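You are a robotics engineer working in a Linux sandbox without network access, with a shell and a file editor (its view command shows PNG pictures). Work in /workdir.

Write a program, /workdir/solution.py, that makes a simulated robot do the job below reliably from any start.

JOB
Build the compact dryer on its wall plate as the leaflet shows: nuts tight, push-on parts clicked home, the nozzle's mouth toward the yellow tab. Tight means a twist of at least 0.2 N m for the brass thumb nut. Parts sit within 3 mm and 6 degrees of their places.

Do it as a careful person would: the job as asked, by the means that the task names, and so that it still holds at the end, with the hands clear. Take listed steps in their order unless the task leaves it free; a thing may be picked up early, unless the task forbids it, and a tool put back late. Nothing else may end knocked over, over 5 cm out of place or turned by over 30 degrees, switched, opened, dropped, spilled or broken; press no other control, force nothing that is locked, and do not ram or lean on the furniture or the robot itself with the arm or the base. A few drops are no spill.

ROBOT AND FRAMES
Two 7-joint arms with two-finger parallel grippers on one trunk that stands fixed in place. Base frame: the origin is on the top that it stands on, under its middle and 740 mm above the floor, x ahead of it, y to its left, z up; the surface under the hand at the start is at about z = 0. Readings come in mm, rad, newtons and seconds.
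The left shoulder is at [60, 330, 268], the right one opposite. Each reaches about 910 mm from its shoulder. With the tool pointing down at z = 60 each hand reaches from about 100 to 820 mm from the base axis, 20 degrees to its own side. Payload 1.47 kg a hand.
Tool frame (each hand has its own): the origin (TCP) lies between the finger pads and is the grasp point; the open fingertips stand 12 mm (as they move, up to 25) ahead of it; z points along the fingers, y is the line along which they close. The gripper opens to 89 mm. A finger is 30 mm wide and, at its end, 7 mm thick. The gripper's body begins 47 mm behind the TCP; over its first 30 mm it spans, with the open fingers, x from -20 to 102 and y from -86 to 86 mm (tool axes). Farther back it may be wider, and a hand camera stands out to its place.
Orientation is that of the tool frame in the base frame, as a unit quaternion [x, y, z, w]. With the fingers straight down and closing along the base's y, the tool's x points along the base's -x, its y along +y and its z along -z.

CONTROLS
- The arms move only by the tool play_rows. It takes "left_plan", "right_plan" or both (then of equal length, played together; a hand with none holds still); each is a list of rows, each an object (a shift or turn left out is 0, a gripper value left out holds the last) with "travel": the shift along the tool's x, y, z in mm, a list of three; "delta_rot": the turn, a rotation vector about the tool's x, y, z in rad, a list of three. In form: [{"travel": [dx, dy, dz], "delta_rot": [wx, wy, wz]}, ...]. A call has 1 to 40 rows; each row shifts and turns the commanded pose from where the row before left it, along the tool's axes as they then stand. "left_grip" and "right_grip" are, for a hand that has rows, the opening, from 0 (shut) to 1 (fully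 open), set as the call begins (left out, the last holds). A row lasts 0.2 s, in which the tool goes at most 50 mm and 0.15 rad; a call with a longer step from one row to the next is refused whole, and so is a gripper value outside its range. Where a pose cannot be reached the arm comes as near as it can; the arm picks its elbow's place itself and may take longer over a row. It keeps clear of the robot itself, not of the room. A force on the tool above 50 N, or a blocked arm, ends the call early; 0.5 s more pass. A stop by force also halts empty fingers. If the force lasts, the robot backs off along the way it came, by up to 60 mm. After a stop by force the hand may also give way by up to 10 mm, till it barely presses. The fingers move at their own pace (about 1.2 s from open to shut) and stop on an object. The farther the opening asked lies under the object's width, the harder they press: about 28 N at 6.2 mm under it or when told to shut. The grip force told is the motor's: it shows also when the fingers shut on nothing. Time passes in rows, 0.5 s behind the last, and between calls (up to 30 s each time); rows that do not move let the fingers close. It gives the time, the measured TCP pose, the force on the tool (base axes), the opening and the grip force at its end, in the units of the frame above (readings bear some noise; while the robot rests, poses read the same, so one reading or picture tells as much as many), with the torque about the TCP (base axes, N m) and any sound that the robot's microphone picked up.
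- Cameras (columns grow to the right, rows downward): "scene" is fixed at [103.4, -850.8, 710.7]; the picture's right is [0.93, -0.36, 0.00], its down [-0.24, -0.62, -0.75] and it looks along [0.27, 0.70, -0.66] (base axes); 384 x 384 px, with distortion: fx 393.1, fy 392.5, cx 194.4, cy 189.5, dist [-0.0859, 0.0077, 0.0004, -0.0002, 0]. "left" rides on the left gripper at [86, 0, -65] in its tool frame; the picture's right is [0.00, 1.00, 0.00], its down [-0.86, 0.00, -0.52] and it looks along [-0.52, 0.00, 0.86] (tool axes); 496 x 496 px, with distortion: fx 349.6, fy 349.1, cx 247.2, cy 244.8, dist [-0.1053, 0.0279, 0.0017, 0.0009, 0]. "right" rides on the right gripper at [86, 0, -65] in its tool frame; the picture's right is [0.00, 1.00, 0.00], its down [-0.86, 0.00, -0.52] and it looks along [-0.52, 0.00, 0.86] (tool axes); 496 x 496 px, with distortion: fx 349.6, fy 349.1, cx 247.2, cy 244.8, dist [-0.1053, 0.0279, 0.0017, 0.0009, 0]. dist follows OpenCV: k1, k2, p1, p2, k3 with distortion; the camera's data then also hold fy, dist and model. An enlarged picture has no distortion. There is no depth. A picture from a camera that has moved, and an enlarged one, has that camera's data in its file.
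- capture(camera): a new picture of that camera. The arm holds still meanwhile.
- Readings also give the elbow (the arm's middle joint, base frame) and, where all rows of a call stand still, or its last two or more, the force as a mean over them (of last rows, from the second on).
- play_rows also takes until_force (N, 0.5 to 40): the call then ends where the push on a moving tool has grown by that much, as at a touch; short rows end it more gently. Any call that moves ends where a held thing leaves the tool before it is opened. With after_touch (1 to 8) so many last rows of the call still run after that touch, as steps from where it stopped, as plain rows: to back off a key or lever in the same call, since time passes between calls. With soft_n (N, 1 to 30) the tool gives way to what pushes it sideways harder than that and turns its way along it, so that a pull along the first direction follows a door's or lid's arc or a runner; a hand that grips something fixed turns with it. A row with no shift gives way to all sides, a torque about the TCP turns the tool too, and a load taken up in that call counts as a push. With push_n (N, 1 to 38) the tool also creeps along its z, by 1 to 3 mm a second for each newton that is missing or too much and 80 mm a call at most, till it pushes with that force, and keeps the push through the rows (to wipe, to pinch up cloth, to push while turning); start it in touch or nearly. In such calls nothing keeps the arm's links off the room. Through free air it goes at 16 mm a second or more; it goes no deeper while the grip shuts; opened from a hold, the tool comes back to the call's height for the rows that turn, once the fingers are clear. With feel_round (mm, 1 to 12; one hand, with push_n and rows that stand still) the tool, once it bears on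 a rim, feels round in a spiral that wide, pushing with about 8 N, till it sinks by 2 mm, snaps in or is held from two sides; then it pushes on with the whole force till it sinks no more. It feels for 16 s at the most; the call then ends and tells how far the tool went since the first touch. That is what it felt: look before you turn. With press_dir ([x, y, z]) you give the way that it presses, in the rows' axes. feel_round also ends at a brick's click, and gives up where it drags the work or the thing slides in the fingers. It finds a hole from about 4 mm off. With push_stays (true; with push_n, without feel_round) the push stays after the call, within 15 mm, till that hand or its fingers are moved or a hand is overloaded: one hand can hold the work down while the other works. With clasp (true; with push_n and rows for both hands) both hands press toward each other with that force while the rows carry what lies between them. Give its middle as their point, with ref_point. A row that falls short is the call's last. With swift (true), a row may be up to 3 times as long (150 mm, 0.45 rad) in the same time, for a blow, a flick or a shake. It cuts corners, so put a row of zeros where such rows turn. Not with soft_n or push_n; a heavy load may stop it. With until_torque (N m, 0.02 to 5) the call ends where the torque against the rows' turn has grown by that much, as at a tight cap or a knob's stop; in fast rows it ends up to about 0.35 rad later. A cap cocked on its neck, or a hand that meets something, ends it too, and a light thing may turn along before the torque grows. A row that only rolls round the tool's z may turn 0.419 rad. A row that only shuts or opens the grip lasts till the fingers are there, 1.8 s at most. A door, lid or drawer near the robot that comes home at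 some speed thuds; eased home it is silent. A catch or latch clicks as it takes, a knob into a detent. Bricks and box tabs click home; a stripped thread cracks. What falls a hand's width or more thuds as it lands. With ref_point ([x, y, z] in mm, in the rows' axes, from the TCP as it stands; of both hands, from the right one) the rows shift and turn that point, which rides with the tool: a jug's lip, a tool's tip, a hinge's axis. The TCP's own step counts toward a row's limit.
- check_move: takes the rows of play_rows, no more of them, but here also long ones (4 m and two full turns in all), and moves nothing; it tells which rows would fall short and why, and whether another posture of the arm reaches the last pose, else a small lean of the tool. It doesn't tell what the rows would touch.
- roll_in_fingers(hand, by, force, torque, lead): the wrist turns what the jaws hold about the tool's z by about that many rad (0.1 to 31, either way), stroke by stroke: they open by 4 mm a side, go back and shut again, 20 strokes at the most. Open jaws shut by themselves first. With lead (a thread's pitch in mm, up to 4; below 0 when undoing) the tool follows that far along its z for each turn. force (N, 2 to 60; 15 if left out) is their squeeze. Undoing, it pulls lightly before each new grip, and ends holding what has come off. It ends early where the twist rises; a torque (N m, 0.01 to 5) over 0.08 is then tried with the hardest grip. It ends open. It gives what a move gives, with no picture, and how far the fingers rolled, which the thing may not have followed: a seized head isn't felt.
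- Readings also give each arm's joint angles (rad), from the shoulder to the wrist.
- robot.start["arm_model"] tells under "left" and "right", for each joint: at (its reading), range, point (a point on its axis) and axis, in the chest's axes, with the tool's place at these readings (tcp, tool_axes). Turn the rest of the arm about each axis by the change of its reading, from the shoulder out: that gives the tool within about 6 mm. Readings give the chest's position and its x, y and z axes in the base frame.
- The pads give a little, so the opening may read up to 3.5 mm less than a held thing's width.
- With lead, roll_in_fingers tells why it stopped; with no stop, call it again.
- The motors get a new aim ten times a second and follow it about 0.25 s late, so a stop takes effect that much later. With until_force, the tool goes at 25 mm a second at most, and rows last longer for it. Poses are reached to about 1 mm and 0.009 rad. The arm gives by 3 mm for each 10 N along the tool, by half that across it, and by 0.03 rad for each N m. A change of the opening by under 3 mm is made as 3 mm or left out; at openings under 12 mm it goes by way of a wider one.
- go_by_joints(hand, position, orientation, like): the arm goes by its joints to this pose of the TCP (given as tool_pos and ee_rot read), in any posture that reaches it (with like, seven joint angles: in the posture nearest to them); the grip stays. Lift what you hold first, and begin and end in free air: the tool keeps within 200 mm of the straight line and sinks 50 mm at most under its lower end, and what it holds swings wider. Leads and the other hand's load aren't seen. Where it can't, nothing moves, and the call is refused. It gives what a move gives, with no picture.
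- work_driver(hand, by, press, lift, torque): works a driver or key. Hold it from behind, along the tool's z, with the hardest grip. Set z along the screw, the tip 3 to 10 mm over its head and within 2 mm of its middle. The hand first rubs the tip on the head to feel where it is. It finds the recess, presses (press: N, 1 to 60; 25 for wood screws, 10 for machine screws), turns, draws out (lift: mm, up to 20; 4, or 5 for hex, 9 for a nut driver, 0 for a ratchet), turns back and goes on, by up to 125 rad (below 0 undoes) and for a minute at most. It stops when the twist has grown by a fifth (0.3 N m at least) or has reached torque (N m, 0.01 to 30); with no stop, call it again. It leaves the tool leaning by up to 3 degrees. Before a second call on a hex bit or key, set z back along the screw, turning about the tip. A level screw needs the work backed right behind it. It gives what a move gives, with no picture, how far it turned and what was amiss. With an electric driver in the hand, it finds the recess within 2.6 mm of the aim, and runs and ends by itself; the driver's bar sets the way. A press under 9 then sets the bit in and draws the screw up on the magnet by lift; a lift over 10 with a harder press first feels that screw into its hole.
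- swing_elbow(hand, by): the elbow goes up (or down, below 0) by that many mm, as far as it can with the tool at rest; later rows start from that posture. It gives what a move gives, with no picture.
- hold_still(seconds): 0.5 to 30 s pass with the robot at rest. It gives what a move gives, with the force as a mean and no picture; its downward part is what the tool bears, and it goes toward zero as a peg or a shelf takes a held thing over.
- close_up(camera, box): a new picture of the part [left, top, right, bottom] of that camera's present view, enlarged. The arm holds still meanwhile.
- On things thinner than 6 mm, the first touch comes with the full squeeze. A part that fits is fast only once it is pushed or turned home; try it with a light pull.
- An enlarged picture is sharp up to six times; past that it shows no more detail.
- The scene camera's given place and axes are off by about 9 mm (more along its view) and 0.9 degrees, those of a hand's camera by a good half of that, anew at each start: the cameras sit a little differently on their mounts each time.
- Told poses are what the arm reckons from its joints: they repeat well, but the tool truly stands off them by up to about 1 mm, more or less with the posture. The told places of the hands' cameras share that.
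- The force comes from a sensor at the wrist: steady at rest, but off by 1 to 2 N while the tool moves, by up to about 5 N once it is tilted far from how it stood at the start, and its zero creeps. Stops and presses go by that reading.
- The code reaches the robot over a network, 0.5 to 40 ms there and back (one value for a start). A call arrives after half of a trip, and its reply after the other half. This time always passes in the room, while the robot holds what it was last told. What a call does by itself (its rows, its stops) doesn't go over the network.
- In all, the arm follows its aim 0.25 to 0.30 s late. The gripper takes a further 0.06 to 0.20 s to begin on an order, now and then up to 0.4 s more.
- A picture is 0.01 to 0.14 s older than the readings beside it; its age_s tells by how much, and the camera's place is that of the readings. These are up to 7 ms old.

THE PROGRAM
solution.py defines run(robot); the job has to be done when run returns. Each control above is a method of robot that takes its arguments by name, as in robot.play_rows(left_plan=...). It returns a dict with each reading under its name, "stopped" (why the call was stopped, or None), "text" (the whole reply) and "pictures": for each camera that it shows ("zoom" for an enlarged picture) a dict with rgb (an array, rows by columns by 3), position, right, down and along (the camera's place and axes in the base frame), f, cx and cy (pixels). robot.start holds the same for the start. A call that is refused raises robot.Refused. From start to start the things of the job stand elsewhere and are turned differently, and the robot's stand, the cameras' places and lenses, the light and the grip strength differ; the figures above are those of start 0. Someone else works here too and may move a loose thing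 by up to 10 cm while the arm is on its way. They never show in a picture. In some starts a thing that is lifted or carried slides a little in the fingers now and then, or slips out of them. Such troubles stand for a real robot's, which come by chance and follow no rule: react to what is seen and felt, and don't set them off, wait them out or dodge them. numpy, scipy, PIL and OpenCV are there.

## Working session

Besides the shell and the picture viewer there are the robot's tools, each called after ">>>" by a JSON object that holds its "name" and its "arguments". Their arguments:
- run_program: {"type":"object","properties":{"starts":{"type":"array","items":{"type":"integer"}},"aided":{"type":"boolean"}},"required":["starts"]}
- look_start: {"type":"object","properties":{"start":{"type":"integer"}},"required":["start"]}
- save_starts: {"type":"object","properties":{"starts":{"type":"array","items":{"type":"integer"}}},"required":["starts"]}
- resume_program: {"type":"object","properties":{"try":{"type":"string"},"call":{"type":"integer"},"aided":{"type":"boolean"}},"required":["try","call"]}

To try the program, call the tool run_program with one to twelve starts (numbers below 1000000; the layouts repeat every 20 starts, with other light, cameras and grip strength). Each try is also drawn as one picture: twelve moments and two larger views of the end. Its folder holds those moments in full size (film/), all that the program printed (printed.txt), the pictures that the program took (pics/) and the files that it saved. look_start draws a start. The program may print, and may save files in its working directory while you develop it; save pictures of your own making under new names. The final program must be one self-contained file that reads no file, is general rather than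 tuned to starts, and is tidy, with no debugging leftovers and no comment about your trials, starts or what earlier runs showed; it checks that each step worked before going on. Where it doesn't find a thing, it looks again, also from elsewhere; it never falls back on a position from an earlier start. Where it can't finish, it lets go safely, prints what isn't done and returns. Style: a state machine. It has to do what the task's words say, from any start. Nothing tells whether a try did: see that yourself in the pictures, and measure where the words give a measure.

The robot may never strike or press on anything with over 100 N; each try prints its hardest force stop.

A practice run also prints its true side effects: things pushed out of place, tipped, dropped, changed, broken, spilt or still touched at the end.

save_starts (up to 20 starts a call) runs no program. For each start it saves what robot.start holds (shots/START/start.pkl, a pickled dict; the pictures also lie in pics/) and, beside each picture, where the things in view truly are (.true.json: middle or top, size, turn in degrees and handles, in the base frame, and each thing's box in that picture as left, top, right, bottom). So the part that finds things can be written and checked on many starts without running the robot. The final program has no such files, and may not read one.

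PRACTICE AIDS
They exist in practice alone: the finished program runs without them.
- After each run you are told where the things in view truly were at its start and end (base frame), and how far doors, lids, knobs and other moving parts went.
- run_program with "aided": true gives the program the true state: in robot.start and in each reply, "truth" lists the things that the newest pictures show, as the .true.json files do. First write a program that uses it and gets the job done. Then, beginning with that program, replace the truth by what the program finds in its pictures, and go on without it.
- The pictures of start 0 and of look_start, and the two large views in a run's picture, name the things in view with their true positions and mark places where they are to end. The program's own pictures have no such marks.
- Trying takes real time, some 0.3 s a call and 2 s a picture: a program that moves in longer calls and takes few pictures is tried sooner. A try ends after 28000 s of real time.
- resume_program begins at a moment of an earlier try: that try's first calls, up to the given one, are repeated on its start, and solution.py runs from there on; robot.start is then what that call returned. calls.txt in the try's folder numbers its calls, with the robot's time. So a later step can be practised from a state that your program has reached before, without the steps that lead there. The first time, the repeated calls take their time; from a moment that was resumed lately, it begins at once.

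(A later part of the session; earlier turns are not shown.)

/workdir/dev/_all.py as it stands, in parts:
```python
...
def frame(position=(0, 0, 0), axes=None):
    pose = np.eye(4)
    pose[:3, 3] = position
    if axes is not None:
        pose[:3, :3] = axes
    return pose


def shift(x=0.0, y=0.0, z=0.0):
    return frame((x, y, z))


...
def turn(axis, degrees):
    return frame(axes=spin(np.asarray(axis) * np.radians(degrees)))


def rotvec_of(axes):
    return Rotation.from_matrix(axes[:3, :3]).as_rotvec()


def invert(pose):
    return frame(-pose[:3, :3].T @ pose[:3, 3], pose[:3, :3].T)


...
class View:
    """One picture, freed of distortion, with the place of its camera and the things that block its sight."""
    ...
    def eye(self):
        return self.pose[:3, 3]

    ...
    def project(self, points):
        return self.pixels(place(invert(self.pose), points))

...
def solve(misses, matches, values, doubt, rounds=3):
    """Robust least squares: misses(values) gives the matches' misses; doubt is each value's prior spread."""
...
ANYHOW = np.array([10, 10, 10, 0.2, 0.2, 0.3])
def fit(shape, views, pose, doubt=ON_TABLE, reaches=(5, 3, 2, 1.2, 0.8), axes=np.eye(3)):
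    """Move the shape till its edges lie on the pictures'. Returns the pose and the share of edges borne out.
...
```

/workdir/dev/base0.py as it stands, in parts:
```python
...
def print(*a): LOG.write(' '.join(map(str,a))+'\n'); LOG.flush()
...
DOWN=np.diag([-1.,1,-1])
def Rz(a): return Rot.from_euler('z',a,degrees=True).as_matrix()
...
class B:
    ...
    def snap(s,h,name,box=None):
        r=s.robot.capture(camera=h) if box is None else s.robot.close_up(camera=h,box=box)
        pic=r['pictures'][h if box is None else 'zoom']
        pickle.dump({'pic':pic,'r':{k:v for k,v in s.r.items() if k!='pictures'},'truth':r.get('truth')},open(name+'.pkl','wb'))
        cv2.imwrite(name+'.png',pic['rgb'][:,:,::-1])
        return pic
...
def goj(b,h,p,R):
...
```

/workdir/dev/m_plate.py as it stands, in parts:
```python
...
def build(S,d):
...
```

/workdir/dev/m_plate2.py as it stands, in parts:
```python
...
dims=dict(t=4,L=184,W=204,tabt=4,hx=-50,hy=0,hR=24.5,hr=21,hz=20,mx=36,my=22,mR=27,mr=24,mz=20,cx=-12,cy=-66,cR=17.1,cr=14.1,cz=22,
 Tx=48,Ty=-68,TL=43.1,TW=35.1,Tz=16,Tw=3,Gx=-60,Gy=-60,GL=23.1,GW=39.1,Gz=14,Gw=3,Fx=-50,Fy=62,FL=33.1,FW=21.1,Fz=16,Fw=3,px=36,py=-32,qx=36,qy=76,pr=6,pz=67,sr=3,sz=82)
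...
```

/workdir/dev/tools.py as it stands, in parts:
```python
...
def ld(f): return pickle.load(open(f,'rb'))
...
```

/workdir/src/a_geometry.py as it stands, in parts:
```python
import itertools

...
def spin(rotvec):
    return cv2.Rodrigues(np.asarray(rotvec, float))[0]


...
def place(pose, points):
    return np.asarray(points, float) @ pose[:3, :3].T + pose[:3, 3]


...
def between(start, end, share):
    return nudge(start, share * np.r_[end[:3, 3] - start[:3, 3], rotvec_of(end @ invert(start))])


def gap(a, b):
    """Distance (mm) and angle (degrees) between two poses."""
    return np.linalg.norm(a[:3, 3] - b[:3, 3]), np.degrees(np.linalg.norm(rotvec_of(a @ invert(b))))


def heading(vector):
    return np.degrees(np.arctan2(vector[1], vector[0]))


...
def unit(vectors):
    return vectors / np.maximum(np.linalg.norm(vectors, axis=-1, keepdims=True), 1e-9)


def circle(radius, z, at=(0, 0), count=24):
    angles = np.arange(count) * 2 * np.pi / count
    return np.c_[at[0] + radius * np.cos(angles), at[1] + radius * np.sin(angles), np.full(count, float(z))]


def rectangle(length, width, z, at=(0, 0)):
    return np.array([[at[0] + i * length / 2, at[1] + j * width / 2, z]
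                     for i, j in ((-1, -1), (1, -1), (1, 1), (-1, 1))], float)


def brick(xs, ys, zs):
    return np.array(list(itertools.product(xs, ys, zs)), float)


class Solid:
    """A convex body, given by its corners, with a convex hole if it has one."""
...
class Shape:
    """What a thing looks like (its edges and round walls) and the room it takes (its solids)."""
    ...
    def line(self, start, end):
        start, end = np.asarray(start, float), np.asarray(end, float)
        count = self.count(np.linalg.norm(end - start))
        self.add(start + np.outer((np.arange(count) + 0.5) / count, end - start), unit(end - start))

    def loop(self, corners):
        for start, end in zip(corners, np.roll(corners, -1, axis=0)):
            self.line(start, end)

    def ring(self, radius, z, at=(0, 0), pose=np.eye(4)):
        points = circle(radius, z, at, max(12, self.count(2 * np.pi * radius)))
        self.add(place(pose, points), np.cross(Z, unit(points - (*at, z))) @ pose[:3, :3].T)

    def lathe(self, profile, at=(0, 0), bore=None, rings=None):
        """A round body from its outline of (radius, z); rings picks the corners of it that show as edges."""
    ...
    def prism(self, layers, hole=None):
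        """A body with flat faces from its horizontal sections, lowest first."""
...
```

View /workdir/pics/a.png

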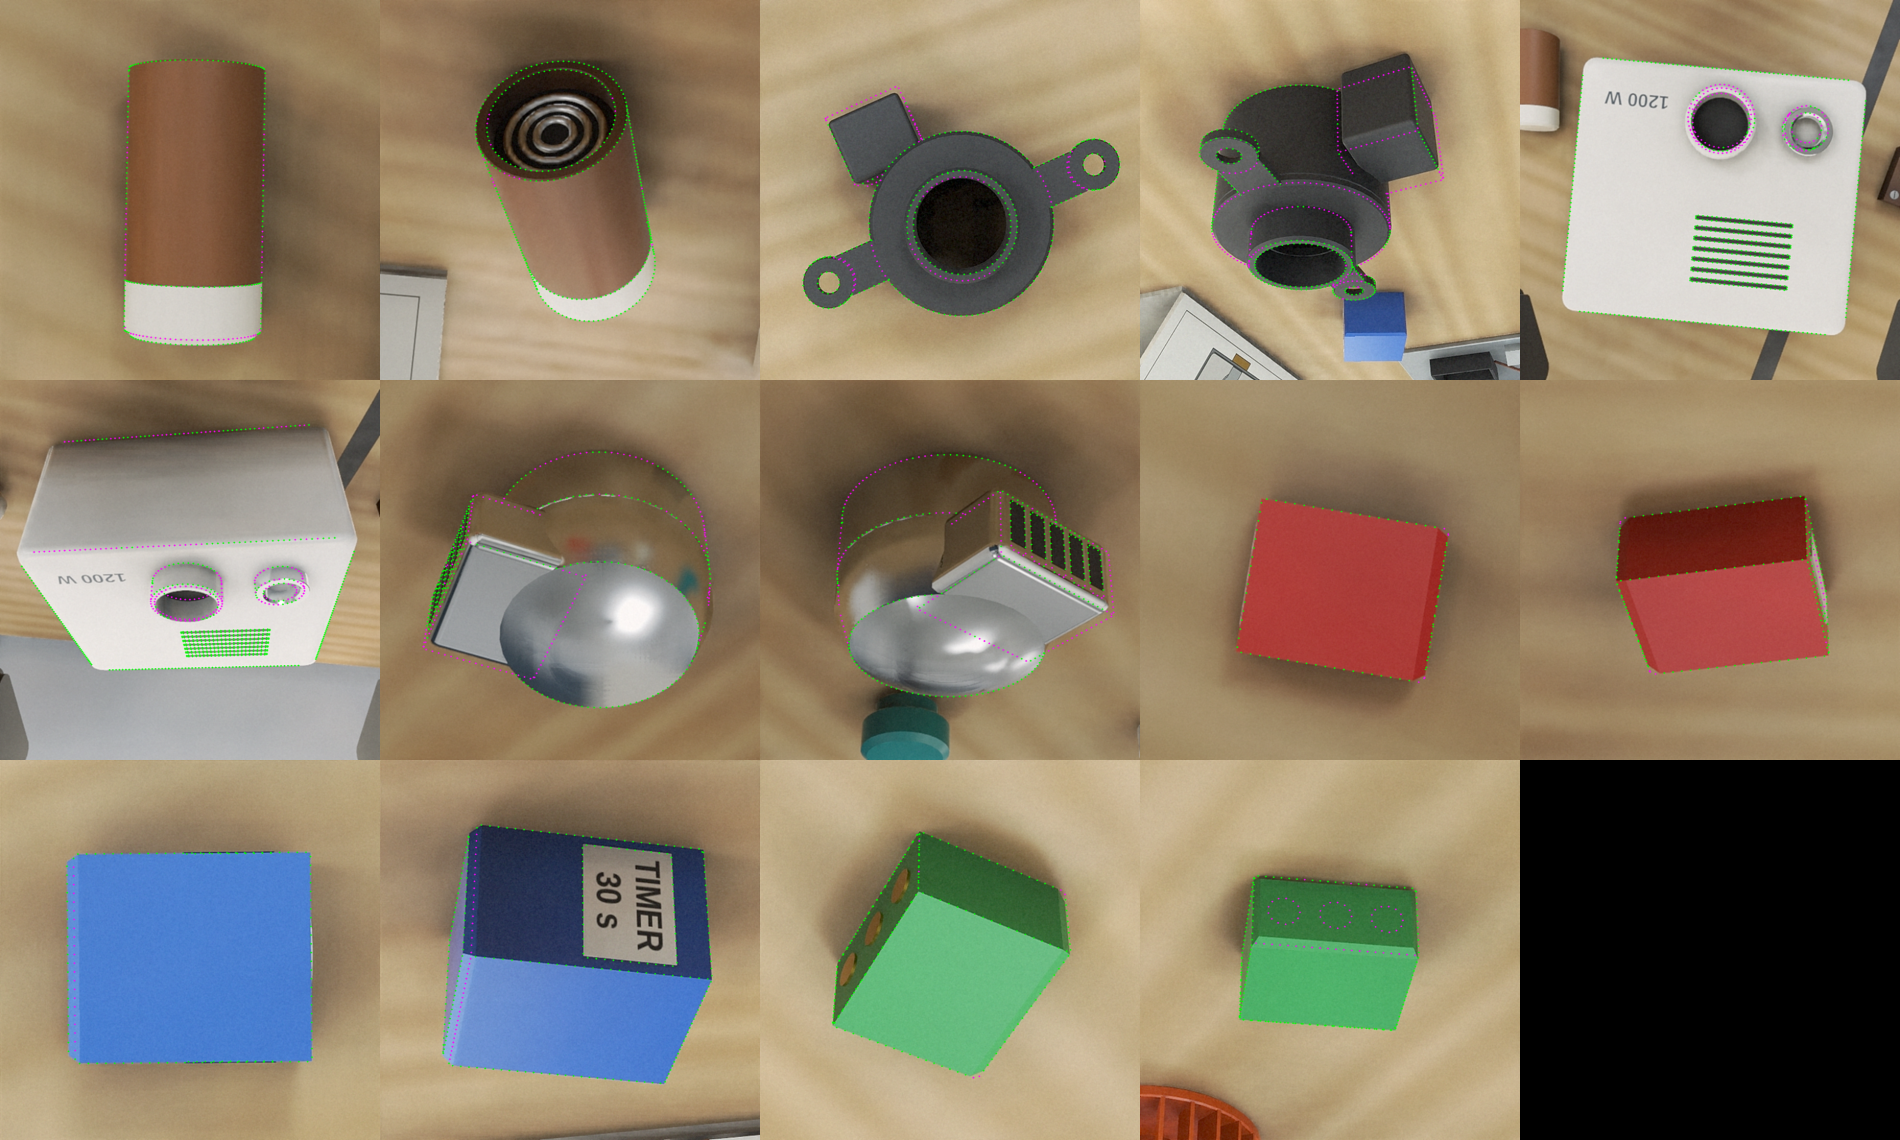

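```bash
cd /workdir
cat dev/base0.py > solution.py; cat >> solution.py <<'E'
def run(robot):
    b=B(robot); T=[350,-10,0]
    goj(b,'right',np.array([300,-450,330.]),Rz(-60)@DOWN)
    goj(b,'left',np.array([350,-10,130.]),Rz(90)@DOWN)
    steps=[[0,0,0],[0,0,0],[20,0,0],[-20,0,0],[-20,0,0],[20,0,0],[0,20,0],[0,-20,0],[0,-20,0],[0,20,0],[0,0,-20],[0,0,20]]+[[0.3,0,0]]*4+[[-0.3,0,0]]*4+[[0,0.5,0]]*3+[[0,-0.5,0]]*3
    for i,s in enumerate(steps):
        b.r=robot.play_rows(left_plan=[{'travel':s}])
        b.r['step']=s
        b.snap('left',f'p{i:02d}',[60,60,436,436])
    b.r=robot.hold_still(seconds=2); b.r['step']=[0,0,0]; b.snap('left',f'p99',[60,60,436,436])
E
```

```text
(no output)
```

>>> {"name": "run_program", "arguments": {"starts": [0]}}

```text
start 0: the program ran to its end; ended at 33 s after 56 calls; force stops 0; side effects: none; picture: runs/007_start0/film.png
truly, at the start (base frame, mm): white capacitor middle [221.0, 101.0, 26.0], turned 28.0 degrees; fan motor middle [200.0, -96.0, 27.0], turned -135.0 degrees; black fan housing middle [416.0, -354.0, 30.0], turned -86.0 degrees; blue timer middle [449.0, -188.0, 14.0], turned -110.0 degrees; green terminal block middle [269.0, -299.0, 8.0], turned -158.0 degrees; red fuse carrier middle [319.0, 163.0, 7.0], turned 101.0 degrees; orange fan middle [261.0, -195.0, 11.0], turned 77.0 degrees; brass thumb nut middle [160.0, -446.0, 10.0], turned -14.0 degrees; brass thumb nut middle [175.0, -337.0, 10.0], turned -63.0 degrees; yellow air filter middle [346.0, -515.0, 9.0], turned 54.0 degrees; brown heater middle [451.0, 200.0, 20.0], turned 18.0 degrees; white dryer cover middle [487.0, 377.0, 56.0], turned -75.0 degrees; air nozzle middle [214.0, 234.0, 21.0], turned 109.0 degrees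; dryer wall plate middle [357.0, -10.0, 41.0], turned -90.0 degrees; dryer leaflet middle [633.0, -41.0, 133.0], turned -88.0 degrees
truly, at the end (base frame, mm): white capacitor middle [221.0, 101.0, 26.0], turned 28.0 degrees; fan motor middle [200.0, -96.0, 27.0], turned -135.0 degrees; black fan housing middle [416.0, -354.0, 30.0], turned -86.0 degrees; blue timer middle [449.0, -188.0, 14.0], turned -110.0 degrees; green terminal block middle [269.0, -299.0, 8.0], turned -158.0 degrees; red fuse carrier middle [319.0, 163.0, 7.0], turned 101.0 degrees; orange fan middle [261.0, -195.0, 11.0], turned 77.0 degrees; brass thumb nut middle [160.0, -446.0, 10.0], turned -14.0 degrees; brass thumb nut middle [175.0, -337.0, 10.0], turned -63.0 degrees; yellow air filter middle [346.0, -515.0, 9.0], turned 54.0 degrees; brown heater middle [451.0, 200.0, 20.0], turned 18.0 degrees; white dryer cover middle [487.0, 377.0, 56.0], turned -75.0 degrees; air nozzle middle [214.0, 234.0, 21.0], turned 109.0 degrees; teal button cap middle [150.0, 157.0, 10.0], turned 5.0 degrees; dryer wall plate middle [357.0, -10.0, 41.0], turned -90.0 degrees; dryer leaflet middle [633.0, -41.0, 133.0], turned -88.0 degrees
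```

```bash
cd /workdir/dev; python3 - <<'E'
from tools import *
exec(open('m_plate2.py').read().split('sh=build')[0].split('\n',1)[1])
dims.update(pz=66.6,hz=20.4,t=3.8)
sh=build(Shape,dims); M,F=ld('cal0.pkl')['left']; cmd=frame((350,-10,130),turn(Z,90)[:3,:3]@np.diag([-1.,1,-1])); P0=shift(365,-10,0)
CAM=None; P=P0
for f in sorted(glob.glob('/workdir/runs/007_start0/p*.pkl')):
    d=ld(f); r=d['r']; cmd=cmd@shift(*r['step']); v=View(d['pic'],M); v.focal*=F
    T=frame(r['left_tool_pos'],Rotation.from_quat(r['left_ee_rot']).as_matrix())
    if CAM is None: CAM=invert(cmd)@v.told
    P,a=fit(sh,[v],P,ANYHOW,(2,1.2,.8,.6,.6))
    vis=P0@invert(P)@v.told@invert(CAM)
    print(r['step'],'told',(T-cmd)[:3,3],'cam',(v.told@invert(CAM)-cmd)[:3,3],'vis',(vis-cmd)[:3,3],1000*rotvec_of(vis@invert(cmd)),round(a,2))
E
```

```text
[0, 0, 0] told [ 0.6 -0.2 -0.1] cam [0. 0. 0.] vis [0.18 0.13 0.31] [-0.04  5.15  1.02] 0.7
[0, 0, 0] told [ 0.6 -0.2 -0.2] cam [0.01 0.   0.  ] vis [0.18 0.08 0.3 ] [0.14 5.28 0.79] 0.7
[20, 0, 0] told [ 0.   0.1 -0.3] cam [-0.55  0.45 -0.13] vis [-0.4   0.87  0.12] [-0.01  5.66  0.8 ] 0.72
[-20, 0, 0] told [-0.2 -0.1 -0.5] cam [-0.69  0.26  0.04] vis [-0.61  0.06 -0.12] [-1.32  4.85 -0.15] 0.7
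[-20, 0, 0] told [ 0.1 -0.3 -0.3] cam [-0.6   0.24 -0.18] vis [-0.08 -0.39  0.22] [0.31 5.1  0.44] 0.69
[20, 0, 0] told [-0.3  0.  -0.4] cam [-0.84  0.47 -0.31] vis [-0.42  0.39  0.01] [1.03 5.69 1.09] 0.7
[0, 20, 0] told [-0.1  0.5 -0.5] cam [-1.12  0.69 -0.21] vis [-0.24  0.83 -0.07] [0.4  5.38 0.86] 0.68
[0, -20, 0] told [ 0.  -0.1 -0.5] cam [-0.58  0.41 -0.29] vis [-0.46  0.41  0.4 ] [-0.    7.01 -0.08] 0.7
[0, -20, 0] told [-0.3  0.7 -0.4] cam [-0.77  0.93 -0.16] vis [-0.86  1.21 -0.17] [0.67 6.77 0.66] 0.7
[0, 20, 0] told [0.4 0.1 0.2] cam [-0.41  0.67  0.36] vis [0.18 0.59 0.47] [-0.85  3.33  0.96] 0.71
[0, 0, -20] told [ 0.2 -0.2  0.5] cam [-0.49  0.09  0.58] vis [-0.18  0.43  0.78] [-0.69  4.34  0.96] 0.72
[0, 0, 20] told [ 0.5  0.3 -0.1] cam [-0.3   0.44 -0.04] vis [0.23 0.16 0.52] [-0.04  5.44  0.9 ] 0.7
[0.3, 0, 0] told [0.4 0.7 0.2] cam [-0.34  0.8   0.3 ] vis [-0.08  0.89  0.57] [-0.08  5.32  0.73] 0.71
[0.3, 0, 0] told [-0.4 -0.3  0.1] cam [-0.81 -0.08  0.23] vis [-0.55  0.16  0.51] [-0.21  5.09  0.6 ] 0.7
[0.3, 0, 0] told [-0.4  0.1  0.1] cam [-0.83  0.32  0.22] vis [-0.47  0.53  0.53] [-0.04  5.18  0.8 ] 0.7
[0.3, 0, 0] told [-0.3  0.4  0.1] cam [-0.83  0.62  0.22] vis [-0.46  0.85  0.54] [-0.15  5.25  0.75] 0.7
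[-0.3, 0, 0] told [-0.3  0.1  0.1] cam [-0.74  0.32  0.32] vis [-0.44  0.54  0.54] [-0.05  5.24  0.77] 0.7
[-0.3, 0, 0] told [-0.3 -0.2  0.1] cam [-0.83  0.02  0.22] vis [-0.47  0.23  0.53] [-0.05  5.16  0.75] 0.7
[-0.3, 0, 0] told [-0.3 -0.5  0.1] cam [-0.83 -0.28  0.22] vis [-0.48 -0.05  0.53] [-0.19  5.11  0.76] 0.7
[-0.3, 0, 0] told [0.3 0.6 0.1] cam [-0.24  0.71  0.52] vis [0.   0.63 0.5 ] [0.02 5.26 0.93] 0.7
[0, 0.5, 0] told [0.7 0.4 0.2] cam [0.09 0.52 0.52] vis [0.41 0.51 0.51] [0.3  5.18 0.71] 0.7
[0, 0.5, 0] told [-0.1 -0.4 -0.1] cam [-0.71 -0.21  0.19] vis [-0.51 -0.14  0.45] [0.32 5.18 0.51] 0.7
[0, 0.5, 0] told [ 0.6 -0.4 -0.1] cam [-0.13 -0.21  0.19] vis [ 0.12 -0.08  0.47] [0.19 5.19 0.82] 0.7
[0, -0.5, 0] told [ 0.  -0.3 -0.1] cam [-0.63 -0.11  0.19] vis [-0.38 -0.05  0.45] [0.18 5.19 0.84] 0.7
[0, -0.5, 0] told [-0.5 -0.4 -0.1] cam [-1.13 -0.21  0.19] vis [-0.87 -0.05  0.46] [0.09 5.29 0.77] 0.7
[0, -0.5, 0] told [0.4 0.3 0. ] cam [-0.12  0.7   0.1 ] vis [0.09 0.62 0.44] [-0.05  5.45  1.02] 0.7
[0, 0, 0] told [0.2 0.2 0. ] cam [-0.29  0.6   0.1 ] vis [-0.05  0.55  0.44] [0.04 5.29 0.73] 0.71
```

```bash
cd /workdir
cat > src/b_things.py <<'E'

# ---------------------------------------------------------------------------
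# The things. Each has its origin under its middle, z up, and x away from the yellow tab once it is fitted.
# ---------------------------------------------------------------------------

PLATE_TOP = 4.0
STUDS = ((36, -32), (36, 76))
POST_TOP, STUD_TOP = 66.6, 82.0


def plate_shape():
    shape = Shape(3.0)
    shape.prism([rectangle(184, 204, z) for z in (0, PLATE_TOP)])
    shape.prism([rectangle(16, 60, z, (-100, 0)) for z in (0, PLATE_TOP - 0.4)])
    for at, outer, inner, top in (((-50, 0), 24.4, 21, 20.2), ((36, 22), 27, 24, 20), ((-12, -66), 17.1, 14.1, 22)):
        shape.lathe([(outer, PLATE_TOP), (outer, top)], at, bore=inner)
        shape.ring(inner, PLATE_TOP, at)
        shape.ring(inner + 0.6, top - 0.6, at)
    for at, length, width, top in (((48, -68), 43, 35, 16), ((-60, -60), 23, 39, 14), ((-50, 62), 33, 21, 16)):
        hole = [rectangle(length - 5.8, width - 5.8, z, at) for z in (PLATE_TOP, top + 1)]
        shape.prism([rectangle(length, width, z, at) for z in (PLATE_TOP, top)], np.vstack(hole))
        shape.loop(hole[0])
    for at in STUDS:
        shape.lathe([(6, PLATE_TOP), (6, POST_TOP)], at)
        shape.lathe([(3, POST_TOP), (3, STUD_TOP - 1), (2, STUD_TOP)], at, rings=[2])
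    for side in (-1, 1):
        shape.solids.append(Solid(brick((80 * side, 84 * side), (-39, 51), (PLATE_TOP, 18))))
        shape.solids.append(Solid(brick((-29, 15), (90 * side, 94 * side), (PLATE_TOP, 18))))
    return shape


def block_shape(length, width, height):
    shape = Shape(1.5)
    shape.prism([rectangle(length - 2.4, width - 2.4, 0), rectangle(length, width, 2), rectangle(length, width, height)])
    return shape


def panel(x, ys, zs):
    return np.array([[x, ys[i], zs[j]] for i, j in ((0, 0), (1, 0), (1, 1), (0, 1))], float)


def fuse_shape():
    shape = block_shape(26, 14, 32)
    shape.loop(rectangle(18, 6.2, 32.1))
    return shape


def terminal_shape():
    shape = block_shape(16, 32, 28)
    for y in (-10, 0, 10):
        shape.ring(3.1, 28.1, (0, y))
    return shape


def timer_shape():
    shape = block_shape(36, 28, 42)
    shape.ring(8, 42.1)
    for x in (-18.1, 18.1):
        shape.loop(panel(x, (-12, 12), (20, 36)))
    return shape


def motor_shape():
    shape = Shape(1.5)
    shape.lathe([(21.5, 0), (23, 1.5), (23, 34.4), (21.5, 35.9)], rings=[1, 2, 3])
    shape.lathe([(6, 35.9), (6, 37.2)], rings=[1])
    shape.lathe([(3, 37.2), (3, 52), (2, 53)], rings=[2])
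    for radius, z in ((23, 17.5), (23, 29.5), (18.8, 35.9), (11.1, 35.9)):
        shape.ring(radius, z)
    return shape


def capacitor_shape():
    shape = Shape(1.5)
    shape.lathe([(12.4, 0), (13.5, 1.1), (13.5, 50.9), (12.4, 52)], rings=[1, 2])
    for radius, z in ((13.5, 42), (13.5, 47.9), (10.8, 52.1)):
        shape.ring(radius, z)
    return shape


def fan_shape():
    shape = Shape(1.5)
    shape.lathe([(28, 0), (28, 21.6)], bore=22.4)
    shape.lathe([(8, 2), (8, 18.1)], rings=[1])
    shape.lathe([(27.5, 0), (27.5, 2.2)], rings=[])
    for radius, z in ((22.4, 21.6), (28, 2.3), (28, 20.1), (3.4, 18.1)):
        shape.ring(radius, z)
    return shape


def housing_shape():
    shape = Shape(2.0)
    shape.lathe([(34, 0), (34, 45), (33, 46)], rings=[0, 1])
    shape.lathe([(20, 46), (20, 60)], bore=17, rings=[1])
    shape.ring(17, 60)
    shape.prism([rectangle(28, 30, z, (-44, -16)) for z in (2, 32)])
    for side in (-1, 1):
        shape.lathe([(9.5, 42.5), (9.5, 46)], (0, 54 * side), bore=4)
        shape.ring(4, 46, (0, 54 * side))
        shape.solids.append(Solid(brick((-8, 8), (30 * side, 49 * side), (42.5, 46.5))))
        for x in (-8, 8):
            shape.line((x, 34 * side, 46), (x, 48 * side, 46))
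    return shape


def nut_shape():
    shape = Shape(1.0)
    shape.lathe([(7.6, 0), (7.6, 8.9)], rings=[0])
    shape.lathe([(12.4, 8.9), (12.4, 18.8), (11.5, 19.8)], rings=[0, 2])
    shape.ring(3.4, 19.8)
    return shape


def heater_shape():
    shape = Shape(1.5)
    shape.lathe([(18.4, 0), (20, 1.6), (20, 78)], rings=[1, 2])
    shape.ring(20, 16)
    shape.ring(17, 78)
    return shape


def filter_shape():
    shape = Shape(1.5)
    shape.lathe([(26.45, 0), (26.45, 18)])
    for radius in (5, 10, 15, 20):
        shape.ring(radius, 18)
    return shape


COVER_TOP = 98.0
COLLAR, BEZEL = (-50, 0), (-50, 56)


def cover_shape():
    shape = Shape(3.0)
    corners = [np.vstack([circle(radius, z, corner[:2], 12) for corner in rectangle(159, 179, 0)])
               for radius, z in ((8, 0), (8, COVER_TOP - 3.5), (5.5, COVER_TOP - 0.5))]
    shape.solids.append(Solid(np.vstack(corners)))
    for z, inset in ((0, 0), (COVER_TOP - 1.5, 1)):
        for side in (-1, 1):
            shape.line((side * (87.5 - inset), -86, z), (side * (87.5 - inset), 86, z))
            shape.line((-76, side * (97.5 - inset), z), (76, side * (97.5 - inset), z))
    for slot in range(7):
        shape.loop(rectangle(2.7, 65, COVER_TOP - 0.3, (15 + 7 * slot, 22)))
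    shape.spacing = 1.5
    shape.lathe([(22, COVER_TOP), (22, 112)], COLLAR, bore=19)
    shape.ring(19, 112, COLLAR)
    shape.ring(19, COVER_TOP, COLLAR)
    shape.lathe([(14.5, COVER_TOP), (14.5, 106.3)], BEZEL, bore=10)
    shape.ring(10, 106.3, BEZEL)
    return shape


def button_shape():
    shape = Shape(1.0)
    shape.lathe([(9.5, 0), (9.5, 7.9)], rings=[0])
    shape.lathe([(14, 7.9), (14, 16.4), (12, 18.4)])
    return shape


def nozzle_shape():
    shape = Shape(1.5)
    shape.lathe([(27, 0), (27, 17.4), (26, 26), (23, 36.8), (12, 41), (1, 42)], rings=[0, 1, 3])
    shape.solids.append(Solid(brick((-37, -10), (-16.7, 16.7), (20.6, 37.6))))
    shape.loop(panel(-37, (-16.7, 16.7), (20.6, 37.6)))
    for side in (-1, 1):
        shape.line((-36, 16.7 * side, 37.6), (-17, 16.7 * side, 37.6))
    for y in range(-12, 13, 6):
        shape.loop(panel(-37.2, (y - 2.1, y + 2.1), (21.8, 35)))
    return shape


def leaflet_shape():
    """The leaflet on its stand, with the origin at the middle of its foot."""
    shape = Shape(8.0)
    shape.loop(np.array([[0, -210, 0], [0, 210, 0], [153, 210, 265], [153, -210, 265]], float))
    for x in range(0, 150, 10):
        shape.solids.append(Solid(brick((x + 3, 195), (-210, 210), (0, min(1.73 * (x + 3), 265)))))
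    return shape


def fingertip(width):
    """How far the fingertips stand ahead of the tool's origin at this opening."""
    return np.interp(width, (0, 22, 44.5, 66.3, 88.7), (24.5, 25.2, 23.4, 19.4, 12.2))


def gripper_shape(width):
    """The gripper with its camera, in the tool's frame."""
    shape, tip, pad = Shape(), fingertip(width), width / 2
    for side in (-1, 1):
        link = [(pad + 3, tip - 42), (pad + 19, tip - 42), (pad + 49, tip - 66), (pad + 44, tip - 84), (20, -90)]
        shape.solids += [Solid(brick((-15, 15), (side * pad, side * (pad + 7.5)), (tip - 11, tip))),
                         Solid(brick((-15, 15), (side * pad, side * (pad + 15)), (tip - 48, tip - 11))),
                         Solid([(x, side * y, z) for x in (-10, 10) for y, z in link])]
    camera = [(109, -85), (98, -67), (72, -83), (84, -101)]
    shape.solids += [Solid(np.vstack([rectangle(40, 104, -46), rectangle(76, 104, -145)])),
                     Solid(np.vstack([circle(40, z, count=10) for z in (-145, -290)])),
                     Solid(brick((-12, 12), (-57, 57), (-180, -152))),
                     Solid(brick((-60, -30), (-18, 18), (-122, -81))),
                     Solid([(x, y, z) for y in (-16, 16) for x, z in camera]),
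                     Solid([(x, y, z) for y in (-6, 6) for x, z in ((80, -88), (80, -102), (35, -112), (35, -130))])]
    return shape


def skin(shape, spacing):
    """Points all over the shape's solids, about that far apart."""
    points = []
    for solid in shape.solids:
        for a, b, c in solid.corners[ConvexHull(solid.corners).simplices]:
            steps = int(max(np.linalg.norm(a - b), np.linalg.norm(b - c), np.linalg.norm(c - a)) / spacing) + 1
            shares = np.array([(i, j, steps - i - j) for i in range(steps + 1) for j in range(steps + 1 - i)]) / steps
            points.append(shares @ (a, b, c))
    points = np.vstack(points)
    return np.vstack([shape.corners(), points[np.unique((points / spacing).round(), axis=0, return_index=True)[1]]])

E
cat > src/e_arm.py <<'E'

# ---------------------------------------------------------------------------
# The arms, and the room that they move in
# ---------------------------------------------------------------------------

DOWN = frame(axes=np.diag([-1.0, 1.0, -1.0]))
CAMERA = frame((86.4, 0, -64.3), np.array([[0, 1, 0], [-0.856, 0, -0.517], [-0.517, 0, 0.856]]).T)
CAMERA_LEAN = 31.1
FULL_OPENING = 89.0
BALL = np.vstack([[(0, 0, -1)], circle(0.71, -0.71, count=8), circle(1, 0, count=10)])


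class Setback(Exception):
    """A step did not go as planned; what was known about the part in hand may no longer hold."""


@functools.lru_cache(maxsize=None)
def gripper(width):
    """The gripper's shape and its skin at an opening of so many whole mm."""
    shape = gripper_shape(width)
    return shape, skin(shape, 7.0)


class Room:
    """How high things stand over each spot of the table, for keeping clear of them."""

    CORNER, SIZE = np.array([-150, -950]), (1000, 1900)

    def __init__(self, things):
        self.blocks = sorted((place(pose, solid.corners) for shape, pose in things for solid in shape.solids),
                             key=lambda corners: corners[:, 2].max())
        self.maps = {}

    def heights(self, margin):
        if margin not in self.maps:
            heights = np.full(self.SIZE, 1.0, np.float32)
            for corners in self.blocks:
                outline = cv2.convexHull((corners[:, :2] - self.CORNER)[:, ::-1].round().astype(np.int32))
                top = float(corners[:, 2].max() + min(margin, 0.6 * margin + 1))
                cv2.fillConvexPoly(heights, outline, top)
                cv2.polylines(heights, [outline], True, top, max(1, 2 * margin))
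            self.maps[margin] = heights
        return self.maps[margin]

    def clear(self, points, margin):
        cells = (points[:, :2] - self.CORNER).round().astype(int).clip(0, np.array(self.SIZE) - 1)
        return bool(np.all(points[:, 2] >= self.heights(margin)[cells[:, 0], cells[:, 1]]))

    def clearance(self, points):
        """The widest of a few margins that all the points keep, or 0."""
        widest = 0
        for margin in (2, 4, 7, 12, 20):
            if not self.clear(points, margin):
                break
            widest = margin
        return widest


class Chain:
    """An arm's joints: where they put the tool, and which angles reach a pose."""

    def __init__(self, model, chest):
        self.zero, self.limits = np.array(model["at"]), np.array(model["range"])
        self.points, self.axes = np.array(model["point"]) + chest, unit(np.array(model["axis"]))
        self.tool = frame(np.array(model["tcp"]) + chest, Rotation.from_matrix(np.array(model["tool_axes"]).T).as_matrix())
        self.base = self.points[0, :2]
        self.sense = np.sign(self.axes[0, 2])

    def forward(self, joints):
        """The tool's pose, and each joint's place and axis."""
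        motion, points, axes = np.eye(4), [], []
        for point, axis, angle in zip(self.points, self.axes, joints - self.zero):
            points.append(place(motion, point))
            axes.append(motion[:3, :3] @ axis)
            rotation = spin(axis * angle)
            motion = motion @ frame(point - rotation @ point, rotation)
        return motion @ self.tool, np.array(points), np.array(axes)

    def inverse(self, pose, joints, rounds=12):
        """Joint angles near the given ones, the elbow drawn upward, that reach the pose; None if there are none."""
        joints = np.array(joints, float)
        for _ in range(rounds):
            tool, points, axes = self.forward(joints)
            error = np.r_[(pose - tool)[:3, 3] / 300, cv2.Rodrigues(pose[:3, :3] @ tool[:3, :3].T)[0][:, 0]]
            if np.abs(error).max() < 0.003:
                inside = np.all((joints > self.limits[:, 0] + 0.06) & (joints < self.limits[:, 1] - 0.06))
                return joints if inside else None
            slopes = np.vstack([np.cross(axes, tool[:3, 3] - points).T / 300, axes.T])
            slopes[:, 2] = 0
            step = slopes.T @ np.linalg.solve(slopes @ slopes.T + 1e-4 * np.eye(6), error)
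            step[2] = -0.5 * joints[2]
            joints += step * min(1, 0.5 / np.abs(step).max())
        return None

    def posture(self, pose):
        """The usual elbow-up joint angles for a pose, or None."""
        bearing, _, _, roll = self.describe(pose)[:4]
        guess = np.radians([self.sense * bearing, 0, 0, 110, 0, 60, -self.sense * roll])
        return self.inverse(pose, guess, 30)

    def describe(self, pose):
        """A pose as bearing, reach and height from the arm's base, the wrist's roll, and the tool's lean."""
        out = pose[:2, 3] - self.base
        bearing = heading(out)
        axes = (turn(Z, -bearing) @ pose)[:3, :3]
        lean = unit(np.cross(-Z, axes[:, 2])) * np.arccos(np.clip(-axes[2, 2], -1, 1))
        return np.array([bearing, np.linalg.norm(out), pose[2, 3], heading(spin(-lean) @ axes[:, 0]), *lean[:2]])

    def compose(self, terms):
        bearing, reach, height, roll = terms[:4]
        axes = spin([*terms[4:], 0]) @ (turn(Z, roll + 180) @ DOWN)[:3, :3]
        return shift(*self.base) @ turn(Z, bearing) @ frame((reach, 0, height), axes)

    def links(self, joints):
        """Points on the underside of the forearm and the wrist."""
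        points = self.forward(joints)[1]
        centres = np.linspace(points[3], points[4], 7)
        return (centres[:, None] + 62 * BALL).reshape(-1, 3)


def rows_through(start, poses):
    rows = []
    for pose in poses:
        step = invert(start) @ pose
        rows.append({"travel": step[:3, 3].tolist(), "delta_rot": rotvec_of(step).tolist()})
        start = pose
    return rows


def straight(start, goal, stride=30.0):
    distance, angle = gap(start, goal)
    count = int(max(distance / stride, angle / 7)) + 1
    return [between(start, goal, (index + 1) / count) for index in range(count)]


class Arm:
    """One arm with its gripper and camera."""

    def __init__(self, robot, side):
        self.robot, self.side = robot, side
        self.chain = Chain(robot.start["arm_model"][side], np.array(robot.start["chest position"]))
        self.mount, self.zoom = np.eye(4), 1.0
        self.lens = View(robot.start["pictures"][side])
        self.read(robot.start)

    def read(self, reply):
        side = self.side
        self.pose = frame(reply[f"{side}_tool_pos"], Rotation.from_quat(reply[f"{side}_ee_rot"]).as_matrix())
        self.joints = np.array(reply[f"{side}_joint angles"])
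        self.force = np.array(reply[f"{side}_wrist_force"])
        self.width = reply[f"{side}_gripper_width"]
        self.stopped, self.text = reply["stopped"] or "", reply["text"]

    def call(self, control, **arguments):
        try:
            self.read(getattr(self.robot, control)(**arguments))
        except self.robot.Refused as refusal:
            raise Setback(f"{control} was refused: {refusal}") from refusal

    def play(self, rows, width=None, **options):
        if width is not None:
            options[f"{self.side}_grip"] = float(np.clip(width / FULL_OPENING, 0, 1))
        for first in range(0, len(rows), 40):
            self.call("play_rows", **{f"{self.side}_plan": rows[first:first + 40]}, **options)
            if self.stopped:
                break

    def follow(self, poses, **options):
        """Go through the poses in free air; anything that stops the arm is a setback."""
        self.play(rows_through(self.pose, poses), **options)
        if self.stopped or gap(self.pose, poses[-1])[0] > 8:
            raise Setback(f"the {self.side} arm did not get there: {self.stopped or 'it fell short'}")

    def move(self, goal, stride=30.0, **options):
        self.follow(straight(self.pose, goal, stride), **options)

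    def feel(self, way, force, stride=4.0, **options):
        """Shift by way (base axes) until something pushes back with that force; tells whether it did."""
        self.play(rows_through(self.pose, straight(self.pose, shift(*way) @ self.pose, stride)),
                  until_force=force, **options)
        return bool(self.stopped)

    def grip(self, width):
        self.play([{}, {}], width)

    def can_follow(self, poses):
        """The robot's own word on whether it reaches the poses and keeps clear of itself."""
        every = len(poses) // 40 + 1
        rows = rows_through(self.pose, poses[::-1][::every][::-1])
        try:
            return "short" not in self.robot.check_move(**{f"{self.side}_plan": rows})["text"]
        except self.robot.Refused:
            return False

    def arc(self, start, goal):
        """Poses from start to goal round the arm's base, the wrist rolling the way that its joint allows."""
        first, last = self.chain.describe(start), self.chain.describe(goal)
        distance = abs(np.radians(last[0] - first[0])) * max(first[1], last[1]) + np.linalg.norm((last - first)[1:3])
        angle = abs(last[0] - first[0] + last[3] - first[3]) + np.degrees(np.linalg.norm((last - first)[4:]))
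        count = int(max(distance / 35, angle / 7)) + 1
        while True:
            poses = [self.chain.compose(terms) for terms in np.linspace(first, last, count + 1)]
            if all(gap(a, b)[1] < 8 for a, b in zip(poses, poses[1:])):
                return poses[1:]
            count += 1 + count // 5

    def hull(self, width=None):
        return gripper(int(round(self.width if width is None else width)))[1]

    def route(self, goal, room, load=None, start=None):
        """The lowest way to the goal that keeps clear of the room: up, across and down. None if there is none."""
        start = self.pose if start is None else start
        hull = self.hull() if load is None else np.vstack([self.hull(), load])
        ends = [min(12, room.clearance(place(pose, hull))) for pose in (start, goal)]
        if not ends[1]:
            return None
        for level in (0, 90, 130, 170, 220, 280, 350, 430):
            above = [shift(z=max(0, level - pose[2, 3])) @ pose for pose in (start, goal)]
            legs = [(straight(start, above[0]), ends[0]), (self.arc(*above), 12 if level else min(max(ends), 12)),
                    (straight(above[1], goal), ends[1])]
            if all(not margin or room.clear(place(between(a, b, share), hull), margin)
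                   for poses, margin in legs for a, b in zip(poses[:1] + poses, poses) for share in (0.5, 1)):
                poses = [pose for leg, _ in legs for pose in leg]
                if self.reaches(poses, room):
                    return [b for a, b in zip([start] + poses, poses) if max(gap(a, b)) > 0.05] or [goal]
        return None

    def reaches(self, poses, room):
        joints = self.chain.posture(poses[0])
        for pose in poses:
            joints = None if joints is None else self.chain.inverse(pose, joints)
            if joints is None or not room.clear(self.chain.links(joints), 12):
                return False
        return True

    def travel(self, goal, room, load=None, then=()):
        """Go to the goal if there is a way, and if the arm can go on through the poses then; tells whether it went."""
        poses = self.route(goal, room, load)
        if poses is None or not self.can_follow(poses + list(then)):
            return False
        self.follow(poses)
        return True

    def look(self, points=None, blockers=()):
        """A picture, enlarged to hold the given points if there are any."""
        if points is None:
            picture = self.robot.capture(camera=self.side)["pictures"][self.side]
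        else:
            self.lens.pose = self.pose @ CAMERA @ self.mount
            pixels = self.lens.project(points)
            pixels = self.lens.centre + 0.97 * (pixels - self.lens.centre)
            side = float(np.clip(np.ptp(pixels, axis=0).max(), 84, self.lens.size.min() - 1))
            corner = ((pixels.min(0) + pixels.max(0) - side) / 2).clip(0, self.lens.size - 1 - side)
            box = [int(value) for value in (*corner, *(corner + side))]
            picture = self.robot.close_up(camera=self.side, box=box)["pictures"]["zoom"]
        view = View(picture, self.mount, [(gripper(int(round(self.width)))[0], self.pose), *blockers])
        view.focal *= self.zoom
        return view


def viewpoint(target, distance, slant, facing):
    """The tool's pose from which its camera looks at the target, slant off the vertical, toward that heading."""
    axes = turn(Z, facing) @ turn(Y, CAMERA_LEAN - slant) @ DOWN
    return shift(*(np.asarray(target) - (axes @ CAMERA @ shift(z=distance))[:3, 3])) @ axes

E
sed -i 's/^import itertools/import functools\nimport itertools/' src/a_geometry.py
cat > dev/dbg.py <<'E'

# ---- development aids (not in the final program)
import pickle, time as _time
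_LOG = open("log.txt", "w")
def log(*a): _LOG.write(" ".join(str(np.round(x, 2)) if isinstance(x, (np.ndarray, float)) else str(x) for x in a) + "\n"); _LOG.flush()
np.set_printoptions(precision=2, suppress=True, linewidth=200)
class Spy:
    def __init__(s, robot): s._r = robot; s.Refused = robot.Refused; s.start = robot.start; s.n = 0; s.truth = robot.start.get("truth")
    def __getattr__(s, name):
        f = getattr(s._r, name)
        def g(**k):
            s.n += 1
            try: r = f(**k)
            except s.Refused as e: log(f"  #{s.n} {name} REFUSED", e); raise
            if r.get("truth"): s.truth = r["truth"]
            h = k.get("hand") or ("left" if "left_plan" in k else "right")
            if name == "check_move":
                if "short" in r["text"]: log(f"  #{s.n} check:", r["text"][:200])
            elif "time_s" in r:
                extra = [l for l in r["text"].split("\n") if not l.startswith(("left_", "right_", "chest", "time_s", "left joints", "right joints"))]
                log(f"  #{s.n} t{r['time_s']} {name[:4]} {h[0]}", {a: (len(b) if a.endswith("plan") else round(b, 2) if isinstance(b, float) else b) for a, b in k.items() if a not in ("position", "orientation", "like", "hand")},
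                    r[h + "_tool_pos"], "F", r[h + "_wrist_force"], "w", r[h + "_gripper_width"], "j", np.round(r[h + "_joint angles"], 1)[[2, 4, 6]], " | ".join(extra))
            return r
        return g
E
cat > dev/mk.sh <<'E'
#!/bin/bash
# mk.sh extra.py ... : library + extras -> solution.py
cd /workdir; cat src/[a-y]*.py "$@" > solution.py; python3 -m py_compile solution.py
E
chmod +x dev/mk.sh
cat > dev/t_survey.py <<'E'
def run(robot):
    robot=Spy(robot); arms={s:Arm(robot,s) for s in ('left','right')}; room=Room([])
    for a in arms.values(): a.move(shift(z=430-a.pose[2,3])@a.pose)
    out=[]
    def park(s):
        k=1 if s=='left' else -1
        log('park',arms[s].travel(arms[s].chain.compose([50*k,430,430,0,0,0]),room))
    park('right')
    for s,ys in (('left',(100,430)),('right',(-500,-180))):
        a=arms[s]
        for y in ys:
            log('go',a.travel(viewpoint((340,y,0),520,0,180),room))
            r=robot.capture(camera=s); out.append((s,a.pose,r['pictures'][s],r.get('truth')))
        if s=='left': park('left')
    pickle.dump(out,open('survey.pkl','wb'))
E
dev/mk.sh dev/dbg.py dev/t_survey.py; cd dev; python3 - <<'E'
from tools import *
import time
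s=ld('/workdir/shots/0/start.pkl')
for h in ('left','right'):
    c=Chain(s['arm_model'][h],np.array(s['chest position']))
    for terms in ([0,400,100,0,0,0],[30,400,100,90,0,0],[-30,500,50,-120,0,0],[0,500,50,0,0,-0.96]):
        P=c.compose(terms); t=time.time(); print(h,c.describe(P),c.posture(P),round(time.time()-t,4))
t=time.time(); print(len(gripper(40)[1]),time.time()-t)
E
```

```text
left [  0. 400. 100.  -0.   0.  -0.] [-0.   -0.02  0.    2.47  0.    0.69 -0.  ] 0.0015
left [ 30. 400. 100.  90.   0.  -0.] [-0.52 -0.02  0.    2.47  0.    0.69  1.57] 0.001
left [ -30.  500.   50. -120.    0.   -0.] [ 0.52  0.37  0.    2.12  0.    0.65 -2.09] 0.0009
left [  0.   500.    50.    -0.     0.    -0.96] [-0.    0.61  0.    2.63  0.   -1.06 -0.  ] 0.0014
right [  0. 400. 100.  -0.   0.  -0.] [ 0.   -0.02  0.    2.47 -0.    0.69  0.  ] 0.0009
right [ 30. 400. 100.  90.   0.  -0.] [ 0.52 -0.02  0.    2.47 -0.    0.69 -1.57] 0.0009
right [ -30.  500.   50. -120.    0.   -0.] [-0.52  0.37  0.    2.12 -0.    0.65  2.09] 0.0008
right [  0.   500.    50.    -0.     0.    -0.96] [-0.    0.61  0.    2.63 -0.   -1.06  0.  ] 0.0014
2876 0.021372079849243164
```

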